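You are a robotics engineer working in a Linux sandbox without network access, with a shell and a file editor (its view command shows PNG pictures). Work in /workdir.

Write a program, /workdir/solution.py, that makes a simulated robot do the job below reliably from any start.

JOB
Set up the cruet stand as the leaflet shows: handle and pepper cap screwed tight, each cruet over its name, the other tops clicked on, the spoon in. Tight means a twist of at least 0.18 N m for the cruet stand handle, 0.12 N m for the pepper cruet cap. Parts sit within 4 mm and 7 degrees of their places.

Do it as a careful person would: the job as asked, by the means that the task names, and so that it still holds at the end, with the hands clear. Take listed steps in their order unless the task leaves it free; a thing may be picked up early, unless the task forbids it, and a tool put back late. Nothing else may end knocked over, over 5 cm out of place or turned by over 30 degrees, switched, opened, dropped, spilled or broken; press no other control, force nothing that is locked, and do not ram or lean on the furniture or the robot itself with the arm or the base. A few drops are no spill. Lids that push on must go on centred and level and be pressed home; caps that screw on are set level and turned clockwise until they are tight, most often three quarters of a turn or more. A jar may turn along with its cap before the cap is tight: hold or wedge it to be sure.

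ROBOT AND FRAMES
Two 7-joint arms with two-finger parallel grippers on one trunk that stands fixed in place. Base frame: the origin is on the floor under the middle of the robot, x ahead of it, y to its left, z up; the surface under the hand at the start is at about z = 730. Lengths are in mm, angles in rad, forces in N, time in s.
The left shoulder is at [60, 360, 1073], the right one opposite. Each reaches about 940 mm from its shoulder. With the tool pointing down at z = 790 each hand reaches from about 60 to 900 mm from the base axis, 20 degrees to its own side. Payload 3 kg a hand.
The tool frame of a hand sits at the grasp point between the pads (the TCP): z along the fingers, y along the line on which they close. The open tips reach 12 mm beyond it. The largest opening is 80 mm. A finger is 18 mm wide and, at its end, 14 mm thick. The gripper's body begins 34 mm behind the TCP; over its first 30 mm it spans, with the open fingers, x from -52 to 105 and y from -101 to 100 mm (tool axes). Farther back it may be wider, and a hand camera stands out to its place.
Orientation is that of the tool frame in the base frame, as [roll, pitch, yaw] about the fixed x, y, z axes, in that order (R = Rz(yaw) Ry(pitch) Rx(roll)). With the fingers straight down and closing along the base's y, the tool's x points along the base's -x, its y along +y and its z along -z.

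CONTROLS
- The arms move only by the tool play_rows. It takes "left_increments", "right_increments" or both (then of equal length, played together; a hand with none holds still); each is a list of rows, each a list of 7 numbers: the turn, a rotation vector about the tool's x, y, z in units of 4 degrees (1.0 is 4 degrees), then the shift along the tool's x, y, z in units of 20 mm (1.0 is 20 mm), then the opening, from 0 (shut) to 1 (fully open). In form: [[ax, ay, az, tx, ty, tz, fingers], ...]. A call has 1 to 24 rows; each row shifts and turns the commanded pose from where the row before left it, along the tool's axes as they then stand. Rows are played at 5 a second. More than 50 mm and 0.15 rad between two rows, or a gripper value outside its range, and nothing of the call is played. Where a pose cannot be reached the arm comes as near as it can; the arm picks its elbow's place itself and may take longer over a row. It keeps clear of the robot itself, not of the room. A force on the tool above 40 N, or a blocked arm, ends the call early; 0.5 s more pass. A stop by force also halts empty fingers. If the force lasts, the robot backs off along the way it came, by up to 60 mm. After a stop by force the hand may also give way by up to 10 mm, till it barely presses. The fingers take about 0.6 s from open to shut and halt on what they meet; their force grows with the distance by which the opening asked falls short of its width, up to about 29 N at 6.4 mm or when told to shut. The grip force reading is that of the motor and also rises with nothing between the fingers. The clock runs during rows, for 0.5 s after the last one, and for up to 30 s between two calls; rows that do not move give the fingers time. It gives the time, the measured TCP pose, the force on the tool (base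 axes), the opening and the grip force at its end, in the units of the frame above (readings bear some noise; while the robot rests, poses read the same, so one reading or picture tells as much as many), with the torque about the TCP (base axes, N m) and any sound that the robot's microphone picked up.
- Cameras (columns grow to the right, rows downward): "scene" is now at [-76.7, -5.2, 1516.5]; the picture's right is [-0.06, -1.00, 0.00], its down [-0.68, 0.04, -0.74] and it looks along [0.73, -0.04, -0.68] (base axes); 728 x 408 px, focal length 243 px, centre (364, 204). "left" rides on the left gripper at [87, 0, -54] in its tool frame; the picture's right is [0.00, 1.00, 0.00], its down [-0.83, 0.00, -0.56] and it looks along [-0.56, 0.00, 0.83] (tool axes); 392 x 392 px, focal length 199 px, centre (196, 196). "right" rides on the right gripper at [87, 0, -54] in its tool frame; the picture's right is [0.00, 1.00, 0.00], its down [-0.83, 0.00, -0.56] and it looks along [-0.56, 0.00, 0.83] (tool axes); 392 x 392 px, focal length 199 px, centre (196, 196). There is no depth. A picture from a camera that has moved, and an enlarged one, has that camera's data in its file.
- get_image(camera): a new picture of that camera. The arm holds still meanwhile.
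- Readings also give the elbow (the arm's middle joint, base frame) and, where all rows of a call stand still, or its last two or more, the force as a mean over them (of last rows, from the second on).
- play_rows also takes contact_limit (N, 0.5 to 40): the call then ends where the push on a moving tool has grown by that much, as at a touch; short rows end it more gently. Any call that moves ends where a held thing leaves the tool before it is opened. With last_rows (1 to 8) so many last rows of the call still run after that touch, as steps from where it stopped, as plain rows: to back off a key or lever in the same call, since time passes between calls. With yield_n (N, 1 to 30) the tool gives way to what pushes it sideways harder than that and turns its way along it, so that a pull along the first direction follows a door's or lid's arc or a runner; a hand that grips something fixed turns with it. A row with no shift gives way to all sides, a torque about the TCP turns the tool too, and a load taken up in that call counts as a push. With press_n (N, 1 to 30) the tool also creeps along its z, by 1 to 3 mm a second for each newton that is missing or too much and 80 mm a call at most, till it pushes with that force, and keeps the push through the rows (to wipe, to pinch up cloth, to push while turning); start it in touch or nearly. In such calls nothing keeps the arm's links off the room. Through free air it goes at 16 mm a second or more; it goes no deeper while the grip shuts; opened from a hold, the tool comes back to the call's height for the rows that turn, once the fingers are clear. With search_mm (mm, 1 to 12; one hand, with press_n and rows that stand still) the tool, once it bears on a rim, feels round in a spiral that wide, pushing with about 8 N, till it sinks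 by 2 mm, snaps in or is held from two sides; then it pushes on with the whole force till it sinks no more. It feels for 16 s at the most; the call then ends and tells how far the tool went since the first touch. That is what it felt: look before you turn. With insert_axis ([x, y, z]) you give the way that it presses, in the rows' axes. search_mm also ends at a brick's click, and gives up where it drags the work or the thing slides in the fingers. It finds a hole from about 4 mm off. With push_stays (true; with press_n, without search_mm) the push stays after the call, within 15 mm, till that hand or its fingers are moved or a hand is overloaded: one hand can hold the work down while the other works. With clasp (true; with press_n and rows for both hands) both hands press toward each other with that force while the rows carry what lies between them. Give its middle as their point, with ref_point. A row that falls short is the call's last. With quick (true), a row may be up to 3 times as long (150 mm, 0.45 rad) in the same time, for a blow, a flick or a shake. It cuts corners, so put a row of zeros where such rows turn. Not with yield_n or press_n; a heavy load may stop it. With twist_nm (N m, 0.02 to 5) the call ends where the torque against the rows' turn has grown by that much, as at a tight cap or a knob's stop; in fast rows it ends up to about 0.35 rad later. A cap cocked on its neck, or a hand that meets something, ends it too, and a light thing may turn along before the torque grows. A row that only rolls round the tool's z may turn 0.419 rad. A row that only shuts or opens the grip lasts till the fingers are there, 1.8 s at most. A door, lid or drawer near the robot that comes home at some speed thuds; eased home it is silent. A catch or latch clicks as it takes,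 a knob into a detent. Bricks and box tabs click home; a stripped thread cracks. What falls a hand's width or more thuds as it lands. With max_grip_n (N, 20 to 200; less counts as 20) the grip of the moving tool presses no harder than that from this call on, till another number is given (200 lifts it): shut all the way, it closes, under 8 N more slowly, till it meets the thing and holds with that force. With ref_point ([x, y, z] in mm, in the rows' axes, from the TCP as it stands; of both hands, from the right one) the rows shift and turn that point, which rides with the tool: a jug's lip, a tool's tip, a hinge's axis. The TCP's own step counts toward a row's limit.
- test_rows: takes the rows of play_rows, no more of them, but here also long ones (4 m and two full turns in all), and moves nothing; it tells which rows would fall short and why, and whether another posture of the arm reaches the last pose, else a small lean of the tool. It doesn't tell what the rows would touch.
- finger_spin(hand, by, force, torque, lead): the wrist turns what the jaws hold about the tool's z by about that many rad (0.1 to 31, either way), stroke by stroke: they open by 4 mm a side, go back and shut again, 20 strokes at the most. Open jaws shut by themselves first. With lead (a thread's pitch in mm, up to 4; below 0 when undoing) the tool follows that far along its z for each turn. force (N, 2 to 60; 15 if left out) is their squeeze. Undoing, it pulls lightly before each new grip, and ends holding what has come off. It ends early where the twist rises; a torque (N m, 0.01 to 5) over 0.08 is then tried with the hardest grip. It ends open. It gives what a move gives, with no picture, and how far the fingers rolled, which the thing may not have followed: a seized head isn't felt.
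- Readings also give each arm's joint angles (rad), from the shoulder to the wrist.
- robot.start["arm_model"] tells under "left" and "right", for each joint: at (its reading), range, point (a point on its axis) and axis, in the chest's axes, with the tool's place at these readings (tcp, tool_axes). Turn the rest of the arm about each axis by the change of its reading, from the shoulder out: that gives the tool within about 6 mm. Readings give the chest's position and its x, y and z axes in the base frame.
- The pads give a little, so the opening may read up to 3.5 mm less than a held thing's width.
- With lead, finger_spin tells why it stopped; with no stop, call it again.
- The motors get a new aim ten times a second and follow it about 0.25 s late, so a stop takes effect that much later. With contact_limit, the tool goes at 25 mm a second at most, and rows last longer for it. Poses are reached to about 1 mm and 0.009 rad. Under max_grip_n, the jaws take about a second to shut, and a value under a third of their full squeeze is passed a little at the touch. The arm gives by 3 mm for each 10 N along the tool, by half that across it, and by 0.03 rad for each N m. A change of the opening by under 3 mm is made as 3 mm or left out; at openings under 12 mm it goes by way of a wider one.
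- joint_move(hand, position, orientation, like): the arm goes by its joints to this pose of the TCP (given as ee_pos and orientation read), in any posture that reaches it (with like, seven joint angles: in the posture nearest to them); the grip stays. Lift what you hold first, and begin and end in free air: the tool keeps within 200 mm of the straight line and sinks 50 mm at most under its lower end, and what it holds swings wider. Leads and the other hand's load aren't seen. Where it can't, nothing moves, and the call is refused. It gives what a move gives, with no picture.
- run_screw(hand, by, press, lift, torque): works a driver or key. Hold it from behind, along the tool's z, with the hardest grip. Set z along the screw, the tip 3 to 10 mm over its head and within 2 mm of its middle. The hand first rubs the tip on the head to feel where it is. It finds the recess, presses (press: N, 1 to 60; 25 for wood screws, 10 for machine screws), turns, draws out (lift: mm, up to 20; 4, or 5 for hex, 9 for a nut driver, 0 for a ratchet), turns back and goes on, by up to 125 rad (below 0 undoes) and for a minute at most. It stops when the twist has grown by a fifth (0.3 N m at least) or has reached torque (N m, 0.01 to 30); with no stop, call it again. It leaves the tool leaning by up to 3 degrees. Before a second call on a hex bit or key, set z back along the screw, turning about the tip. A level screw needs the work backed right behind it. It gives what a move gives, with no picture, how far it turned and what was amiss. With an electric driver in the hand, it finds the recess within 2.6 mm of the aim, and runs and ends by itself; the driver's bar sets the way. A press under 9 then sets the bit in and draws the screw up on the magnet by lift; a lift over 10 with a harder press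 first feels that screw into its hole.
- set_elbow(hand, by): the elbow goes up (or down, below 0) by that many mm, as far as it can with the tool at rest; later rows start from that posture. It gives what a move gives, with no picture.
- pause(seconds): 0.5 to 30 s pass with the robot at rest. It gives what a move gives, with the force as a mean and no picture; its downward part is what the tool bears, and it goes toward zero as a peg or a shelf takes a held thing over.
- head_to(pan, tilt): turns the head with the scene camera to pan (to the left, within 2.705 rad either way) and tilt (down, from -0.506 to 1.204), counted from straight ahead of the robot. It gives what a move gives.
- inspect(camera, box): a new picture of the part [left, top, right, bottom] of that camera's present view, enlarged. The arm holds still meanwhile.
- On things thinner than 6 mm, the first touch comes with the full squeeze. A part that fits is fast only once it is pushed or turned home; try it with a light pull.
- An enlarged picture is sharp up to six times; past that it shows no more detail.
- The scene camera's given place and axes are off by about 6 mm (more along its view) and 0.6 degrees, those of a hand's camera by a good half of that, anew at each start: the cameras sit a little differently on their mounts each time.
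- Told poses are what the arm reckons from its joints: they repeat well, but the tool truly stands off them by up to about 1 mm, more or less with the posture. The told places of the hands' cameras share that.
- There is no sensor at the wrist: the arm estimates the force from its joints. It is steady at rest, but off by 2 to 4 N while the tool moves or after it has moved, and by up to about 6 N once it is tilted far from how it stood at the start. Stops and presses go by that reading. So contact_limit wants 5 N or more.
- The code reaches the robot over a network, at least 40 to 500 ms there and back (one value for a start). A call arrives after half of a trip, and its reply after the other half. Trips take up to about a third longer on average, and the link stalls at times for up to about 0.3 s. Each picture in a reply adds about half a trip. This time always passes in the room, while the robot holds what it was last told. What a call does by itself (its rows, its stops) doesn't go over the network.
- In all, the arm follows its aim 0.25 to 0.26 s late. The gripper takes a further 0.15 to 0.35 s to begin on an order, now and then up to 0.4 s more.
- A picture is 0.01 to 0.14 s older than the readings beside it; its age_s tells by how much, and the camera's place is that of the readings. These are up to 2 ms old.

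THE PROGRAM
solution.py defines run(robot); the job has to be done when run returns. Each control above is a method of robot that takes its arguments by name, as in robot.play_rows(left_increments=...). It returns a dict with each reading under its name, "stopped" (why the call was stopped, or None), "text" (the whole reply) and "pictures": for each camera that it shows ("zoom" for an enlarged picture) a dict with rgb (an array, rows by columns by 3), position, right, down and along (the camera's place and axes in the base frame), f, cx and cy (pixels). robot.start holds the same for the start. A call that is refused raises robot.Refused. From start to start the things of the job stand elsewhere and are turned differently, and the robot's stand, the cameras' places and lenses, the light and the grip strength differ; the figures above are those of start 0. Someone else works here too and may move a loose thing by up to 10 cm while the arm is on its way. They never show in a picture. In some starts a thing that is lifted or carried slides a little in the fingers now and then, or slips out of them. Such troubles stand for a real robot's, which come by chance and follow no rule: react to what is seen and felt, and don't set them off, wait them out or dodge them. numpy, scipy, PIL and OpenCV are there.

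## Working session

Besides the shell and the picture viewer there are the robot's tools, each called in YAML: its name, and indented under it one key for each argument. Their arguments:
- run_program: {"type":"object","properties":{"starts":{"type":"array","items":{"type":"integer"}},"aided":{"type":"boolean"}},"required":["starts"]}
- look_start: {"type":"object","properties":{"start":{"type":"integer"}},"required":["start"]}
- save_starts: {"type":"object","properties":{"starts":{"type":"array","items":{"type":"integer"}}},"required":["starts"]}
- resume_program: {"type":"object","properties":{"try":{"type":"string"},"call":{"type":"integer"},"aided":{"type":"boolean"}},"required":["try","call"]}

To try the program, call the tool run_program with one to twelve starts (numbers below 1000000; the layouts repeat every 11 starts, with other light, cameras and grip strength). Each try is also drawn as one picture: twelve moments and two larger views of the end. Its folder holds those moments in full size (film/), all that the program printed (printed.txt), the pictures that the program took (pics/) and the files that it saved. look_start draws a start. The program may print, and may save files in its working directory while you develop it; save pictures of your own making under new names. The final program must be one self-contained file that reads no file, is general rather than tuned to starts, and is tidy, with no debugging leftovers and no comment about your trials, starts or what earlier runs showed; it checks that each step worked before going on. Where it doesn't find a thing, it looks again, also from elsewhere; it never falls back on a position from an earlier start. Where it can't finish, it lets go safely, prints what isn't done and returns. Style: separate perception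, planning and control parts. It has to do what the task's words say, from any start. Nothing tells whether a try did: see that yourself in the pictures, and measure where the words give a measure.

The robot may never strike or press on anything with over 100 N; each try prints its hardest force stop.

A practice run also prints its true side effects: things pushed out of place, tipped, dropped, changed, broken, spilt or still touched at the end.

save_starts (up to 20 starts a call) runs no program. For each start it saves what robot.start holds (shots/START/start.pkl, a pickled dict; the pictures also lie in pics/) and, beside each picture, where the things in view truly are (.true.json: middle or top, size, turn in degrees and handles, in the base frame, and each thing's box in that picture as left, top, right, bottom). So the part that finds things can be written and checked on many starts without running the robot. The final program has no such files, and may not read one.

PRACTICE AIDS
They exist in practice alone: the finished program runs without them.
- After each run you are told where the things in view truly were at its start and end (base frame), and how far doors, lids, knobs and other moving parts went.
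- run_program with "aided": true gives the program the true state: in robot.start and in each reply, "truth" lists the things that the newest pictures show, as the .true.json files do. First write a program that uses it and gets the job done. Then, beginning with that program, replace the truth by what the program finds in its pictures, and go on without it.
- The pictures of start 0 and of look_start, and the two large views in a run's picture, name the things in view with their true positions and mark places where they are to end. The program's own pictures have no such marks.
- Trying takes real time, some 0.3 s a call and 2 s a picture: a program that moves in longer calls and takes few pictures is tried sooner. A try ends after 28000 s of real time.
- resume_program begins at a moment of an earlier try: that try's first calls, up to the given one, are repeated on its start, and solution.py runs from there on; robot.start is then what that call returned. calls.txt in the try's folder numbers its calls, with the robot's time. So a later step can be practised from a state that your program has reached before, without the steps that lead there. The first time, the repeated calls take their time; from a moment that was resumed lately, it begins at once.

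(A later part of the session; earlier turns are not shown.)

```bash
cd /workdir && ls src dev && grep -n "aligning" -r src dev | head; awk 'length>105 {print FILENAME": "FNR": "length}' src/*.py; wc -l src/*.py solution.py
```

```text
dev:
base0.py
bench.py
build.py
ed.py
exp0.py
kin0.py
kin_old.py
l.sh
lg.sh
lib.py
meas.py
ov.py
tail.py

src:
a_geometry.py
b_parts.py
c_perception.py
d_planning.py
e_control.py
f_handling.py
g_job.py
src/a_geometry.py:64:def aligning(a, b):
src/c_perception.py: 16: 108
src/c_perception.py: 124: 106
src/c_perception.py: 248: 106
src/c_perception.py: 415: 106
src/c_perception.py: 510: 106
src/d_planning.py: 406: 108
src/d_planning.py: 438: 107
src/f_handling.py: 236: 107
src/f_handling.py: 346: 106
src/g_job.py: 103: 107
src/g_job.py: 152: 107
   353 src/a_geometry.py
   140 src/b_parts.py
   545 src/c_perception.py
   487 src/d_planning.py
   202 src/e_control.py
   399 src/f_handling.py
   214 src/g_job.py
  2340 solution.py
  4680 total
```

```bash
cd /workdir && cat src/a_geometry.py src/b_parts.py; cat dev/build.py
```

```text
"""Sets up a cruet stand with two arms and their hand cameras.

The program has five parts: geometry and the shapes of the things, perception
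(outlines of those shapes fitted to pictures), planning (grasps, put-down spots
and ways that keep clear of everything), control (the robot's calls) and the job
itself.  Lengths are in mm, angles in degrees unless a name says otherwise, and
poses are 4 x 4 matrices in the base frame.
"""
from collections import Counter, namedtuple
from contextlib import suppress
from copy import copy
from functools import partial
from itertools import compress, islice, product
from warnings import catch_warnings

import cv2
import numpy as np
from scipy.spatial.transform import Rotation

# =============================================================================
# Geometry
# =============================================================================

X, Y, UP = np.eye(3)


def unit(v):
    v = np.asarray(v, float)
    return v / (np.linalg.norm(v, axis=-1, keepdims=True) + 1e-12)


def dot(a, b):
    return (a * b).sum(-1)


def pose_of(rotation=np.eye(3), position=(0, 0, 0)):
    rotation, position = np.asarray(rotation), np.asarray(position)
    pose = np.zeros(np.broadcast_shapes(rotation.shape[:-2], position.shape[:-1]) + (4, 4))
    pose[..., :3, :3], pose[..., :3, 3], pose[..., 3, 3] = rotation, position, 1
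    return pose


def shift(*vector):
    return pose_of(position=np.hstack(vector))


def turn(axis, angle, about=(0, 0, 0)):
    """The turn by an angle (or several) round an axis through a point."""
    vector = np.multiply.outer(np.radians(angle), axis)
    rotation = Rotation.from_rotvec(vector).as_matrix()
    return pose_of(rotation, about - rotation @ np.asarray(about, float))


def inverse(pose):
    rotation = np.swapaxes(pose[..., :3, :3], -1, -2)
    return pose_of(rotation, -(rotation @ pose[..., :3, 3:])[..., 0])


def carry(pose, points):
    return np.asarray(points) @ np.swapaxes(pose[..., :3, :3], -1, -2) + (
        pose[:3, 3] if pose.ndim == 2 else pose[..., None, :3, 3])


def aligning(a, b):
    """The shortest turn that takes direction a to direction b."""
    axis = np.cross(a, b)
    return turn(unit(axis) if np.linalg.norm(axis) > 1e-6 else X, angle_between(a, b))


def angle_between(a, b):
    return np.degrees(np.arccos(np.clip(dot(unit(a), unit(b)), -1, 1)))


def heading(vector):
    return np.degrees(np.arctan2(vector[..., 1], vector[..., 0]))


def wrap(angle, period=360.0):
    return (angle + period / 2) % period - period / 2


def step_between(a, b):
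    """The shift (base axes) and the rotation vector (a's axes, rad) from pose a to pose b."""
    return b[:3, 3] - a[:3, 3], Rotation.from_matrix(a[:3, :3].T @ b[:3, :3]).as_rotvec()


def subdivide(poses, length, angle):
    """Poses along a chain of straight pieces, at most that far apart, without the first."""
    chain = []
    for a, b in zip(poses, poses[1:]):
        move, spin = step_between(a, b)
        count = int(np.ceil(max(np.linalg.norm(move) / length,
                                np.degrees(np.linalg.norm(spin)) / angle, 1e-6)))
        parts = np.arange(1, count + 1)[:, None] / count
        chain.extend(pose_of(a[:3, :3] @ Rotation.from_rotvec(parts * spin).as_matrix(),
                             a[:3, 3] + parts * move))
    return np.array(chain)


def raised(pose, height):
    return shift(0, 0, height) @ pose


def drawn_back(tool, length):
    return tool @ shift(0, 0, -length)


def pointing(azimuth, lean, roll=0):
    """A tool whose fingers lean from straight down toward an azimuth.

    With roll 0 the camera is on the low, near side; with roll 180 on the high, far side.
    """
    return turn(UP, azimuth) @ turn(Y, 180 - np.asarray(lean)) @ turn(UP, roll)


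def placed(pose, position):
    return pose_of(pose[..., :3, :3], position)


# =============================================================================
# Shapes
# =============================================================================

YELLOW, RED, JET, BLACK, GREY, CREAM, BLUE, STEEL, WOOD, BAIZE, CLEAR = range(11)

# Where two faces meet: point, direction, both normals, the way across, both colours, length.
Seams = namedtuple("Seams", "point tangent normal_a normal_b across colour_a colour_b length")
# What a camera sees of the seams: `inside` is the colour on the side that `outward` leaves.
Outline = namedtuple("Outline", "point outward inside length")


def joined(records):
    return type(records[0])(*map(np.concatenate, zip(*records)))


def selected(record, which):
    return type(record)(*(field[which] for field in record))


class Turned:
    """A round solid, from its profile: (radius, height, colour of the next stretch) points."""

    CELL, RIM = 0.25, 4.0

    def __init__(self, profile, place=np.eye(4)):
        self.place = place
        self.corners = np.array([p[:2] for p in profile], float)
        self.colours = []
        for p in profile[:-1]:
            self.colours.append(p[2] if len(p) > 2 else self.colours[-1])
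        self.opaque = any(colour != CLEAR for colour in self.colours)
        self.low = np.array([0, self.corners[:, 1].min() - self.RIM])
        self.high = self.corners.max(0) + self.RIM
        cells = np.stack(np.meshgrid(*(np.arange(a, b + 1, self.CELL)
                                       for a, b in zip(self.low, self.high)), indexing="ij"), -1)
        nearest, inside = np.inf, False
        for a, b in zip(self.corners, np.roll(self.corners, -1, 0)):
            if a[0] or b[0]:
                along = np.clip((cells - a) @ (b - a) / (dot(b - a, b - a) + 1e-9), 0, 1)
                nearest = np.minimum(nearest, np.linalg.norm(
                    cells - a - along[..., None] * (b - a), axis=-1))
            if a[1] != b[1]:
                crossing = a[0] + (cells[..., 1] - a[1]) * (b[0] - a[0]) / (b[1] - a[1])
                inside = inside ^ (((a[1] > cells[..., 1]) != (b[1] > cells[..., 1]))
                                   & (cells[..., 0] < crossing))
        self.table = np.where(inside, -nearest, nearest).astype(np.float32)

    def distance(self, points):
        flat = np.stack([np.hypot(points[..., 0], points[..., 1]), points[..., 2]], -1)
        near = np.clip(flat, self.low, self.high)
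        cell = ((near - self.low) / self.CELL + 0.5).astype(int)
        value, beyond = self.table[cell[..., 0], cell[..., 1]], np.linalg.norm(flat - near, axis=-1)
        return np.where(beyond > 0, np.hypot(value, beyond), value)

    @staticmethod
    def spun(flat, angles):
        return np.stack([flat[0] * np.cos(angles), flat[0] * np.sin(angles),
                         np.full_like(angles, flat[1])], -1)

    def stations(self, spacing):
        """Points along the profile, with the number of their stretch and their length."""
        for i, (a, b) in enumerate(zip(self.corners, self.corners[1:])):
            count = int(np.ceil(np.linalg.norm(b - a) / spacing))
            for k in range(count):
                yield a + (b - a) * (k + 0.5) / count, i, np.linalg.norm(b - a) / count

    def surface(self, spacing):
        rings = [*self.corners, *(flat for flat, _, length in self.stations(spacing)
                                  if length > spacing / 2)]
        return np.concatenate([
            self.spun(flat, np.linspace(0, 2 * np.pi, 1 + int(6.3 * flat[0] / spacing), False))
            for flat in rings])

    def seams(self):
        runs = unit(np.diff(self.corners, axis=0))
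        normals = runs[:, ::-1] * [1, -1]
        closed = np.allclose(self.corners[0], self.corners[-1])
        found = []

        def add(flat, angles, a, b, spread, length):
            same = np.ones(len(angles))
            along, around = self.spun(runs[a] + runs[b], angles), self.spun(X, angles + np.pi / 2)
            tangent, across = (unit(along), around) if spread else (around, along)
            found.append(Seams(
                self.spun(flat, angles), tangent, self.spun(normals[a], angles - spread),
                self.spun(normals[b], angles + spread), across,
                same.astype(int) * self.colours[a], same.astype(int) * self.colours[b],
                same * length))

        for i in range(0 if closed else 1, len(runs)):
            radius = self.corners[i, 0]
            angles = np.linspace(0, 2 * np.pi, int(np.clip(3 * radius, 8, 90)), False)
            add(self.corners[i], angles, i - 1, i, 0, 2 * np.pi * radius / len(angles))
        angles = np.linspace(0, 2 * np.pi, 48, False)
        for flat, i, length in self.stations(2.5):
            if abs(runs[i, 1]) > 0.05:
                add(flat, angles, i, i, np.pi / 48, length)
        return joined(found)


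class Block:
    """A box between two corners; without a colour it takes up room but is not seen."""

    def __init__(self, low, high, colour=None, place=np.eye(4)):
        self.place = place @ shift(np.add(low, high) / 2)
        self.half, self.colour = np.abs(np.subtract(high, low)) / 2, colour
        self.opaque = colour is not None

    def distance(self, points):
        out = np.abs(points) - self.half
        return np.linalg.norm(np.maximum(out, 0), axis=-1) + np.minimum(out.max(-1), 0)

    def surface(self, spacing):
        spacing = max(spacing, self.half.max() / 20)
        grid = np.stack(np.meshgrid(*(np.linspace(-h, h, 2 + int(2 * h / spacing))
                                      for h in self.half)), -1).reshape(-1, 3)
        return grid[self.distance(grid) > -1e-6]

    def seams(self):
        found = []
        for along in range(3):
            tangent, a, b = np.roll(np.eye(3), -along, 0)
            count = int(np.clip(self.half[along], 1, 60))
            stations = (np.arange(count)[:, None] + 0.5) / count * 2 - 1
            for side_a, side_b in ((a, b), (a, -b), (-a, b), (-a, -b)):
                same = np.ones((count, 1))
                found.append(Seams(
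                    (stations * tangent + side_a + side_b) * self.half, same * tangent,
                    same * side_a, same * side_b, same * (side_b - side_a),
                    *[np.full(count, self.colour if self.opaque else CLEAR)] * 2,
                    np.full(count, 2 * self.half[along] / count * self.opaque)))
        return joined(found)


class Shape:
    """A rigid thing made of solids; z is its axis and its foot is at z = 0.

    Its vagueness is how much thinner or thicker it may look: polished steel fades at its sides.
    """

    def __init__(self, *solids, is_round=False, vagueness=0.1):
        self.solids, self.is_round, self.vagueness = solids, is_round, vagueness
        self.frames = [inverse(solid.place) for solid in solids]
        self.points = np.concatenate([carry(s.place, s.surface(3.5)) for s in solids])
        self.centre = (self.points.min(0) + self.points.max(0)) / 2 * (UP if is_round else 1)
        self.radius = np.linalg.norm(self.points - self.centre, axis=1).max()
        self.corners = np.array(list(product(*zip(self.points.min(0), self.points.max(0)))))
        seams = []
        for solid in solids:
            own, rotation = solid.seams(), solid.place[:3, :3].T
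            seams.append(Seams(carry(solid.place, own.point),
                               *(vector @ rotation for vector in own[1:5]), *own[5:]))
        self.seams = joined(seams)
        self.coloured = self.seams.point[self.seams.colour_a != CLEAR]
        self.known_outlines = {}

    def distance(self, points, opaque_only=False):
        return np.min([solid.distance(carry(frame, points))
                       for solid, frame in zip(self.solids, self.frames)
                       if solid.opaque or not opaque_only], 0)

    def blocks(self, origins, rays, limit=np.inf, margin=-0.3):
        """Which of the rays come within a margin of the opaque part of the shape."""
        offset = self.centre - origins
        along = dot(offset, rays)
        chord = (self.radius + margin) ** 2 - dot(offset, offset) + along ** 2
        half = np.sqrt(np.maximum(chord, 0))
        reach, end = np.maximum(along - half, 1.5), np.minimum(along + half, limit)
        origins, hit = origins + 0 * rays, np.zeros(len(rays), bool)
        live = np.flatnonzero((chord > 0) & (reach < end))
        while len(live):
            gap = self.distance(origins[live] + reach[live, None] * rays[live], True) - margin
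            hit[live[gap < 0]] = True
            reach[live] += np.maximum(gap, 1.5)
            live = live[~hit[live] & (reach[live] < end[live])]
        return hit

    def outline(self, eye, up):
        """The silhouettes and colour borders seen from a point, all in the shape's own frame.

        Steel that mirrors what lies below it has no colour of its own.
        """
        s, ray, sides = self.seams, unit(eye - self.seams.point), []
        for normal, colour in ((s.normal_a, s.colour_a), (s.normal_b, s.colour_b)):
            facing = dot(ray, normal)
            dark = (colour == STEEL) & (2 * facing * (normal @ up) - ray @ up < -0.45)
            sides += [facing > 0, np.where(dark, CLEAR, colour)]
        front_a, colour_a, front_b, colour_b = sides
        rim = front_a != front_b
        first = np.where(rim, front_a, colour_a < colour_b)
        border = front_a & front_b & (colour_a != colour_b)
        crease = front_a & front_b & (dot(s.normal_a, s.normal_b) < 0.75) & (s.colour_a < STEEL)
        keep = (rim | border | crease) & (s.length > 0)
        inside = np.where(rim | border, np.where(first, colour_a, colour_b), CLEAR)[keep]
        s, rim, first, ray = selected(s, keep), rim[keep], first[keep], ray[keep]
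        normal = np.cross(s.tangent, ray)
        away = np.where(rim, dot(normal, s.normal_a + s.normal_b),
                        dot(normal, s.across) * np.where(first, 1, -1))
        lines = Outline(s.point, unit(normal) * np.sign(away)[:, None], inside,
                        s.length * np.linalg.norm(normal, axis=1))
        hidden = self.blocks(lines.point, ray)
        hidden |= rim & self.blocks(lines.point + 0.8 * lines.outward, -ray)
        return selected(lines, ~hidden)

    def rough_outline(self, direction, up, count=56):
        """Evenly spread points of the coloured outline from afar; kept for the next time."""
        spin = turn(UP, heading(direction) * self.is_round)[:3, :3]
        key = tuple(np.round(direction @ spin * 5)), tuple(np.round(up @ spin * 2))
        if key not in self.known_outlines:
            lines = self.outline(self.centre + 2000 * unit(key[0]), unit(key[1]))
            total = np.cumsum(lines.length * np.where(lines.inside == CLEAR, 0.001, 1))
            marks = (np.arange(count) + 0.5) / count * total[-1]
            self.known_outlines[key] = selected(lines, np.searchsorted(total, marks))
        point, outward, colour, _ = self.known_outlines[key]
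        return point @ spin.T, outward @ spin.T, colour


Body = namedtuple("Body", "shape pose")


def assembled(pose, bodies):
    """One body out of several, with its own frame at a pose."""
    solids = []
    for body in bodies:
        for solid in map(copy, body.shape.solids):
            solid.place = inverse(pose) @ body.pose @ solid.place
            solids.append(solid)
    return Body(Shape(*solids), pose)


def lowered(shape, pose, floor):
    """The pose moved straight down, or up, till the shape touches a floor."""
    return raised(pose, floor - carry(pose, shape.points)[:, 2].min())


# =============================================================================
# The things of the job, and the gripper
# =============================================================================

PITCH = 28.28           # each name lies this far from the post, along and across the base
PLATE = 14.0            # height of the base's plate
BOARD_THICKNESS = 12.0
TABLE_HEIGHT = 730.0    # roughly; the pictures tell it exactly
CRUETS = ("oil cruet", "vinegar cruet", "pepper cruet", "mustard cruet")
TOPS = ("oil stopper", "vinegar stopper", "mustard lid")
ORDER = ("frame", "handle", *CRUETS, *TOPS, "spoon")
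NAMES = {"oil cruet": (YELLOW, 1, 1), "pepper cruet": (BLACK, 1, -1),
         "mustard cruet": (CREAM, -1, 1), "vinegar cruet": (RED, -1, -1)}


def spot(radius, colour, x, y, z):
    return Turned([(radius + 0.5, 0, STEEL), (radius, 0, colour), (0, 0)], shift(x, y, z))


def cruet(colour, band, level, *glass):
    filling = Turned([(0, 3, colour), (level, 3), (level, 40, CLEAR), (19.1, 40, band),
                      (19.1, 50, CLEAR), (level, 50, colour), (0, 50)])
    return filling, Turned([(0, 0, CLEAR), (17.5, 0), (19, 1.5), (19, 52), *glass])


def stopper(colour, *head):
    return Turned([(0, 0, colour), (4.5, 0), (6.15, 1.7), (6.15, 12), (10, 12), (10, 14.5),
                   (5, 15.5), *head])


def cap(z=0.0):
    holes = [(0, 0)] + [(5.5 * np.cos(a), 5.5 * np.sin(a)) for a in np.arange(6) * np.pi / 3]
    return (Turned([(0, 12, STEEL), (14, 12), (14, 0), (17, 0), (17, 14), (15.5, 19.5),
                    (12, 23.5), (8, 26), (0, 26)], shift(0, 0, z)),
            *(spot(1.2, BLACK, x, y, z + 26) for x, y in holes))


def holder(inner, outer, height, x, y):
    return Turned([(inner, 0, WOOD), (outer, 0), (outer, height), (inner, height), (inner, 0)],
                  shift(x, y, BOARD_THICKNESS))


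BOTTLE_NECK = (10.5, 68), (10.5, 84), (7.7, 84), (6.5, 82.5), (6.5, 68), (0, 68)
PEPPER = cruet(GREY, JET, 18.6, (13.5, 58), (13.5, 70), (0, 70))
RING = [(19.7, 0, STEEL), (23.5, 0), (23.5, 7.2), (20.7, 7.2), (19.7, 6.2), (19.7, 0)]
BOW = [(19.4 + 3.8 * np.cos(a), 3.8 * np.sin(a), STEEL) for a in np.linspace(0, 2 * np.pi, 13)]

BASE = Shape(
    Turned([(0, 0, STEEL), (74, 0), (74, 6), (69, PLATE), (12, PLATE), (7.5, 22), (7.5, 38),
            (9, 45), (0, 45)]),
    Block((-5.5, -5.5, 45), (5.5, 5.5, 65), STEEL),
    Turned([(0, 65, STEEL), (3, 65), (3, 80), (0, 80)]),
    *(spot(17.85, colour, i * PITCH, j * PITCH, PLATE + 0.3) for colour, i, j in NAMES.values()))
TABLE = Shape(Block((-600, -900, -40), (600, 900, 0)))
BOARD = Shape(Block((-150, -370, 0), (150, 370, BOARD_THICKNESS), BAIZE))
HOLDERS = Shape(holder(6.5, 14, 12, -60, 150), holder(6.5, 14, 12, -60, 220),
                holder(14.5, 20, 8, -60, -150), holder(6, 13, 44, -60, -310),
                holder(0, 2.5, 14, 100, -145))
LEAFLET = Shape(Block((0, -210, 0), (4, 210, 303), CREAM, turn(Y, 28.6)),
                Block((0, -210, 0), (20, 210, 303), None, turn(Y, 28.6)),
                Block((0, -210, 0), (190, 210, 2), CREAM))

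# anchor: a point deep in the part's colour.  bands: (from, to, radius) where it may be gripped.
# host and seat: what it goes on, and where.  depth: how far it goes in.
# tilts: how it usually rests.  spins: the sides from which it can be gripped.
# length: for a grip from end to end.  grain: how coarse the search for it may be.
Part = namedtuple("Part", "shape colour anchor tilts bands host seat depth spins length grain",
                  defaults=[(), None, None, 0, range(0, 360, 15), 0, 1])


def on_name(name, shape, anchor, *bands):
    _, i, j = NAMES[name]
    return Part(Shape(*shape, is_round=True, vagueness=0.3), shape[0].colours[0], anchor, (0, 90), bands,
                "base", shift(i * PITCH, j * PITCH, PLATE), 40)


PARTS = {
    "board": Part(BOARD, BAIZE, (0, 0, 0), (0,), grain=7),
    "leaflet": Part(LEAFLET, CREAM, (0, 0, 0), (0,), grain=6),
    "base": Part(BASE, YELLOW, (PITCH + 10, PITCH, PLATE), (0,)),
    "frame": Part(
        Shape(*(Block((5.8, -10.3, 0), (10.3, 10.3, 21), STEEL, turn(UP, 90 * k)) for k in range(4)),
              *(Turned(RING, shift(i * PITCH, j * PITCH, 0)) for _, i, j in NAMES.values()),
              vagueness=0.4),
        STEEL, (0, 8, 20), (0,), [(12, 21, 10.3)], "base", shift(0, 0, 45), 35, (0, 90, 180, 270)),
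    "handle": Part(
        Shape(Turned([(0, 0, STEEL), (9, 0), (9, 22), (6.2, 28), (4.9, 36), (4.9, 55), (7.5, 66),
                      (3, 75), (0, 75)]),
              Turned(BOW, shift(0, 0, 92) @ turn(X, 90)), vagueness=0.5),
        STEEL, (0, 0, 12), (92,), [(1, 22, 9), (34, 56, 4.9)], "base",
        shift(0, 0, 68) @ turn(UP, 125), 12, (90, 270)),
    "oil cruet": on_name("oil cruet", cruet(YELLOW, YELLOW, 16.5, *BOTTLE_NECK), (0, 0, 40),
                         (2, 52, 19.1), (68, 84, 10.5)),
    "vinegar cruet": on_name("vinegar cruet", cruet(RED, RED, 16.5, *BOTTLE_NECK), (0, 0, 40),
                             (2, 52, 19.1), (68, 84, 10.5)),
    "pepper cruet": on_name("pepper cruet", PEPPER, (0, 0, 40), (2, 52, 19.1), (58, 70, 13.5)),
    "mustard cruet": on_name(
        "mustard cruet", [Turned([(0, 0, CREAM), (17.5, 0), (19, 1.5), (19, 64), (15.5, 64),
                                  (14.5, 63, CLEAR), (14.5, 5), (0, 5)])], (17, 0, 60), (2, 64, 19)),
    "oil stopper": Part(
        Shape(stopper(YELLOW, (8.7, 18.5), (11.5, 24.5), (11.5, 31), (6, 37), (0, 37)),
              is_round=True),
        YELLOW, (0, 0, 27), (82, 0, 180), [(24.5, 31, 11.5), (1.7, 9, 6.15)], "oil cruet",
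        shift(0, 0, 72), 12, length=37),
    "vinegar stopper": Part(
        Shape(stopper(RED, (10.5, 19), (10.5, 29), (2, 43), (0, 43)), is_round=True),
        RED, (0, 0, 24), (91, 0), [(19, 29, 10.5), (1.7, 9, 6.15)], "vinegar cruet",
        shift(0, 0, 72), 12, length=43),
    "pepper cap": Part(Shape(*cap(), vagueness=0.7), STEEL, (10, 0, 23), (0, 90), [(0, 14, 17)],
                       "pepper cruet", shift(0, 0, 66), 4),
    "mustard lid": Part(
        Shape(Turned([(5.2, 0, BLUE), (13, 0), (14, 1), (14, 5), (19, 5), (19, 14), (17, 16),
                      (7, 16), (5.2, 14.2), (5.2, 0)]), is_round=True),
        BLUE, (12, 0, 10), (0, 90, 180), [(5, 14, 19)], "mustard cruet", shift(0, 0, 59), 5),
    "spoon": Part(
        Shape(Turned([(0, 0, STEEL), (1.5, 0), (4.2, 5), (4.2, 10), (1.7, 18), (1.7, 34),
                      (4.8, 37), (4.8, 42.5, CREAM), (8.5, 42.5), (8.5, 44.5), (6.4, 47),
                      (6.8, 64), (3, 68), (0, 68)]), is_round=True),
        CREAM, (0, 0, 55), (95,), [(47, 64, 6.7), (17, 33, 2.2), (4, 11, 4.2)], "mustard lid",
        shift(0, 0, -26.5), 42.5),
}
LOOSELY_CAPPED, CAPPED = (
    PARTS["pepper cruet"]._replace(shape=Shape(*PEPPER, *cap(z), is_round=True, vagueness=0.4),
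                                   bands=[(2, 52, 19.1), (z, z + 14, 17)]) for z in (65, 60))

# In the tool frame; the finger is the one on the +y side, with its pad at y = 0.
FINGER = Shape(Block((-9, 0, -6), (9, 14, 12), BLACK), Block((-10, 0.5, -14), (10, 20, -6), BLACK),
               Block((-10.5, 1, -34), (10.5, 27, -14), BLACK))
PALM = Shape(Block((-21, -101, -70), (21, 101, -34), CREAM), Block((-32, -101, -107), (32, 101, -70)),
             Block((-52, -17, -77), (0, 17, -43)), Block((70, -20, -80), (105, 20, -45)),
             Block((0, -10, -100), (80, 10, -70)), Block((-44, -90, -165), (44, 90, -107)))


def gripper_bodies(tool, opening):
    return [Body(PALM, tool), *(Body(FINGER, tool @ turn(UP, side) @ shift(0, opening / 2, 0))
                                for side in (0, 180))]


import sys,glob,base64,zlib
src=''.join(open(f).read() for f in sorted(glob.glob('/workdir/src/[a-y]_*.py')))
if sys.argv[1:2]!=['final']:
    tail=open('/workdir/dev/tail.py').read()
    if sys.argv[1:]:
        f=glob.glob(f'/workdir/runs/*{sys.argv[1]}*/state{sys.argv[2]}.pkl')[0]
        tail=tail.replace('RESUME = None','RESUME = %r'%base64.b64encode(zlib.compress(open(f,'rb').read())).decode())
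    if sys.argv[3:]: tail=tail.replace('STOP = None','STOP = %r'%sys.argv[3])
    src+=tail
compile(src,'solution.py','exec'); open('/workdir/solution.py','w').write(src)
```

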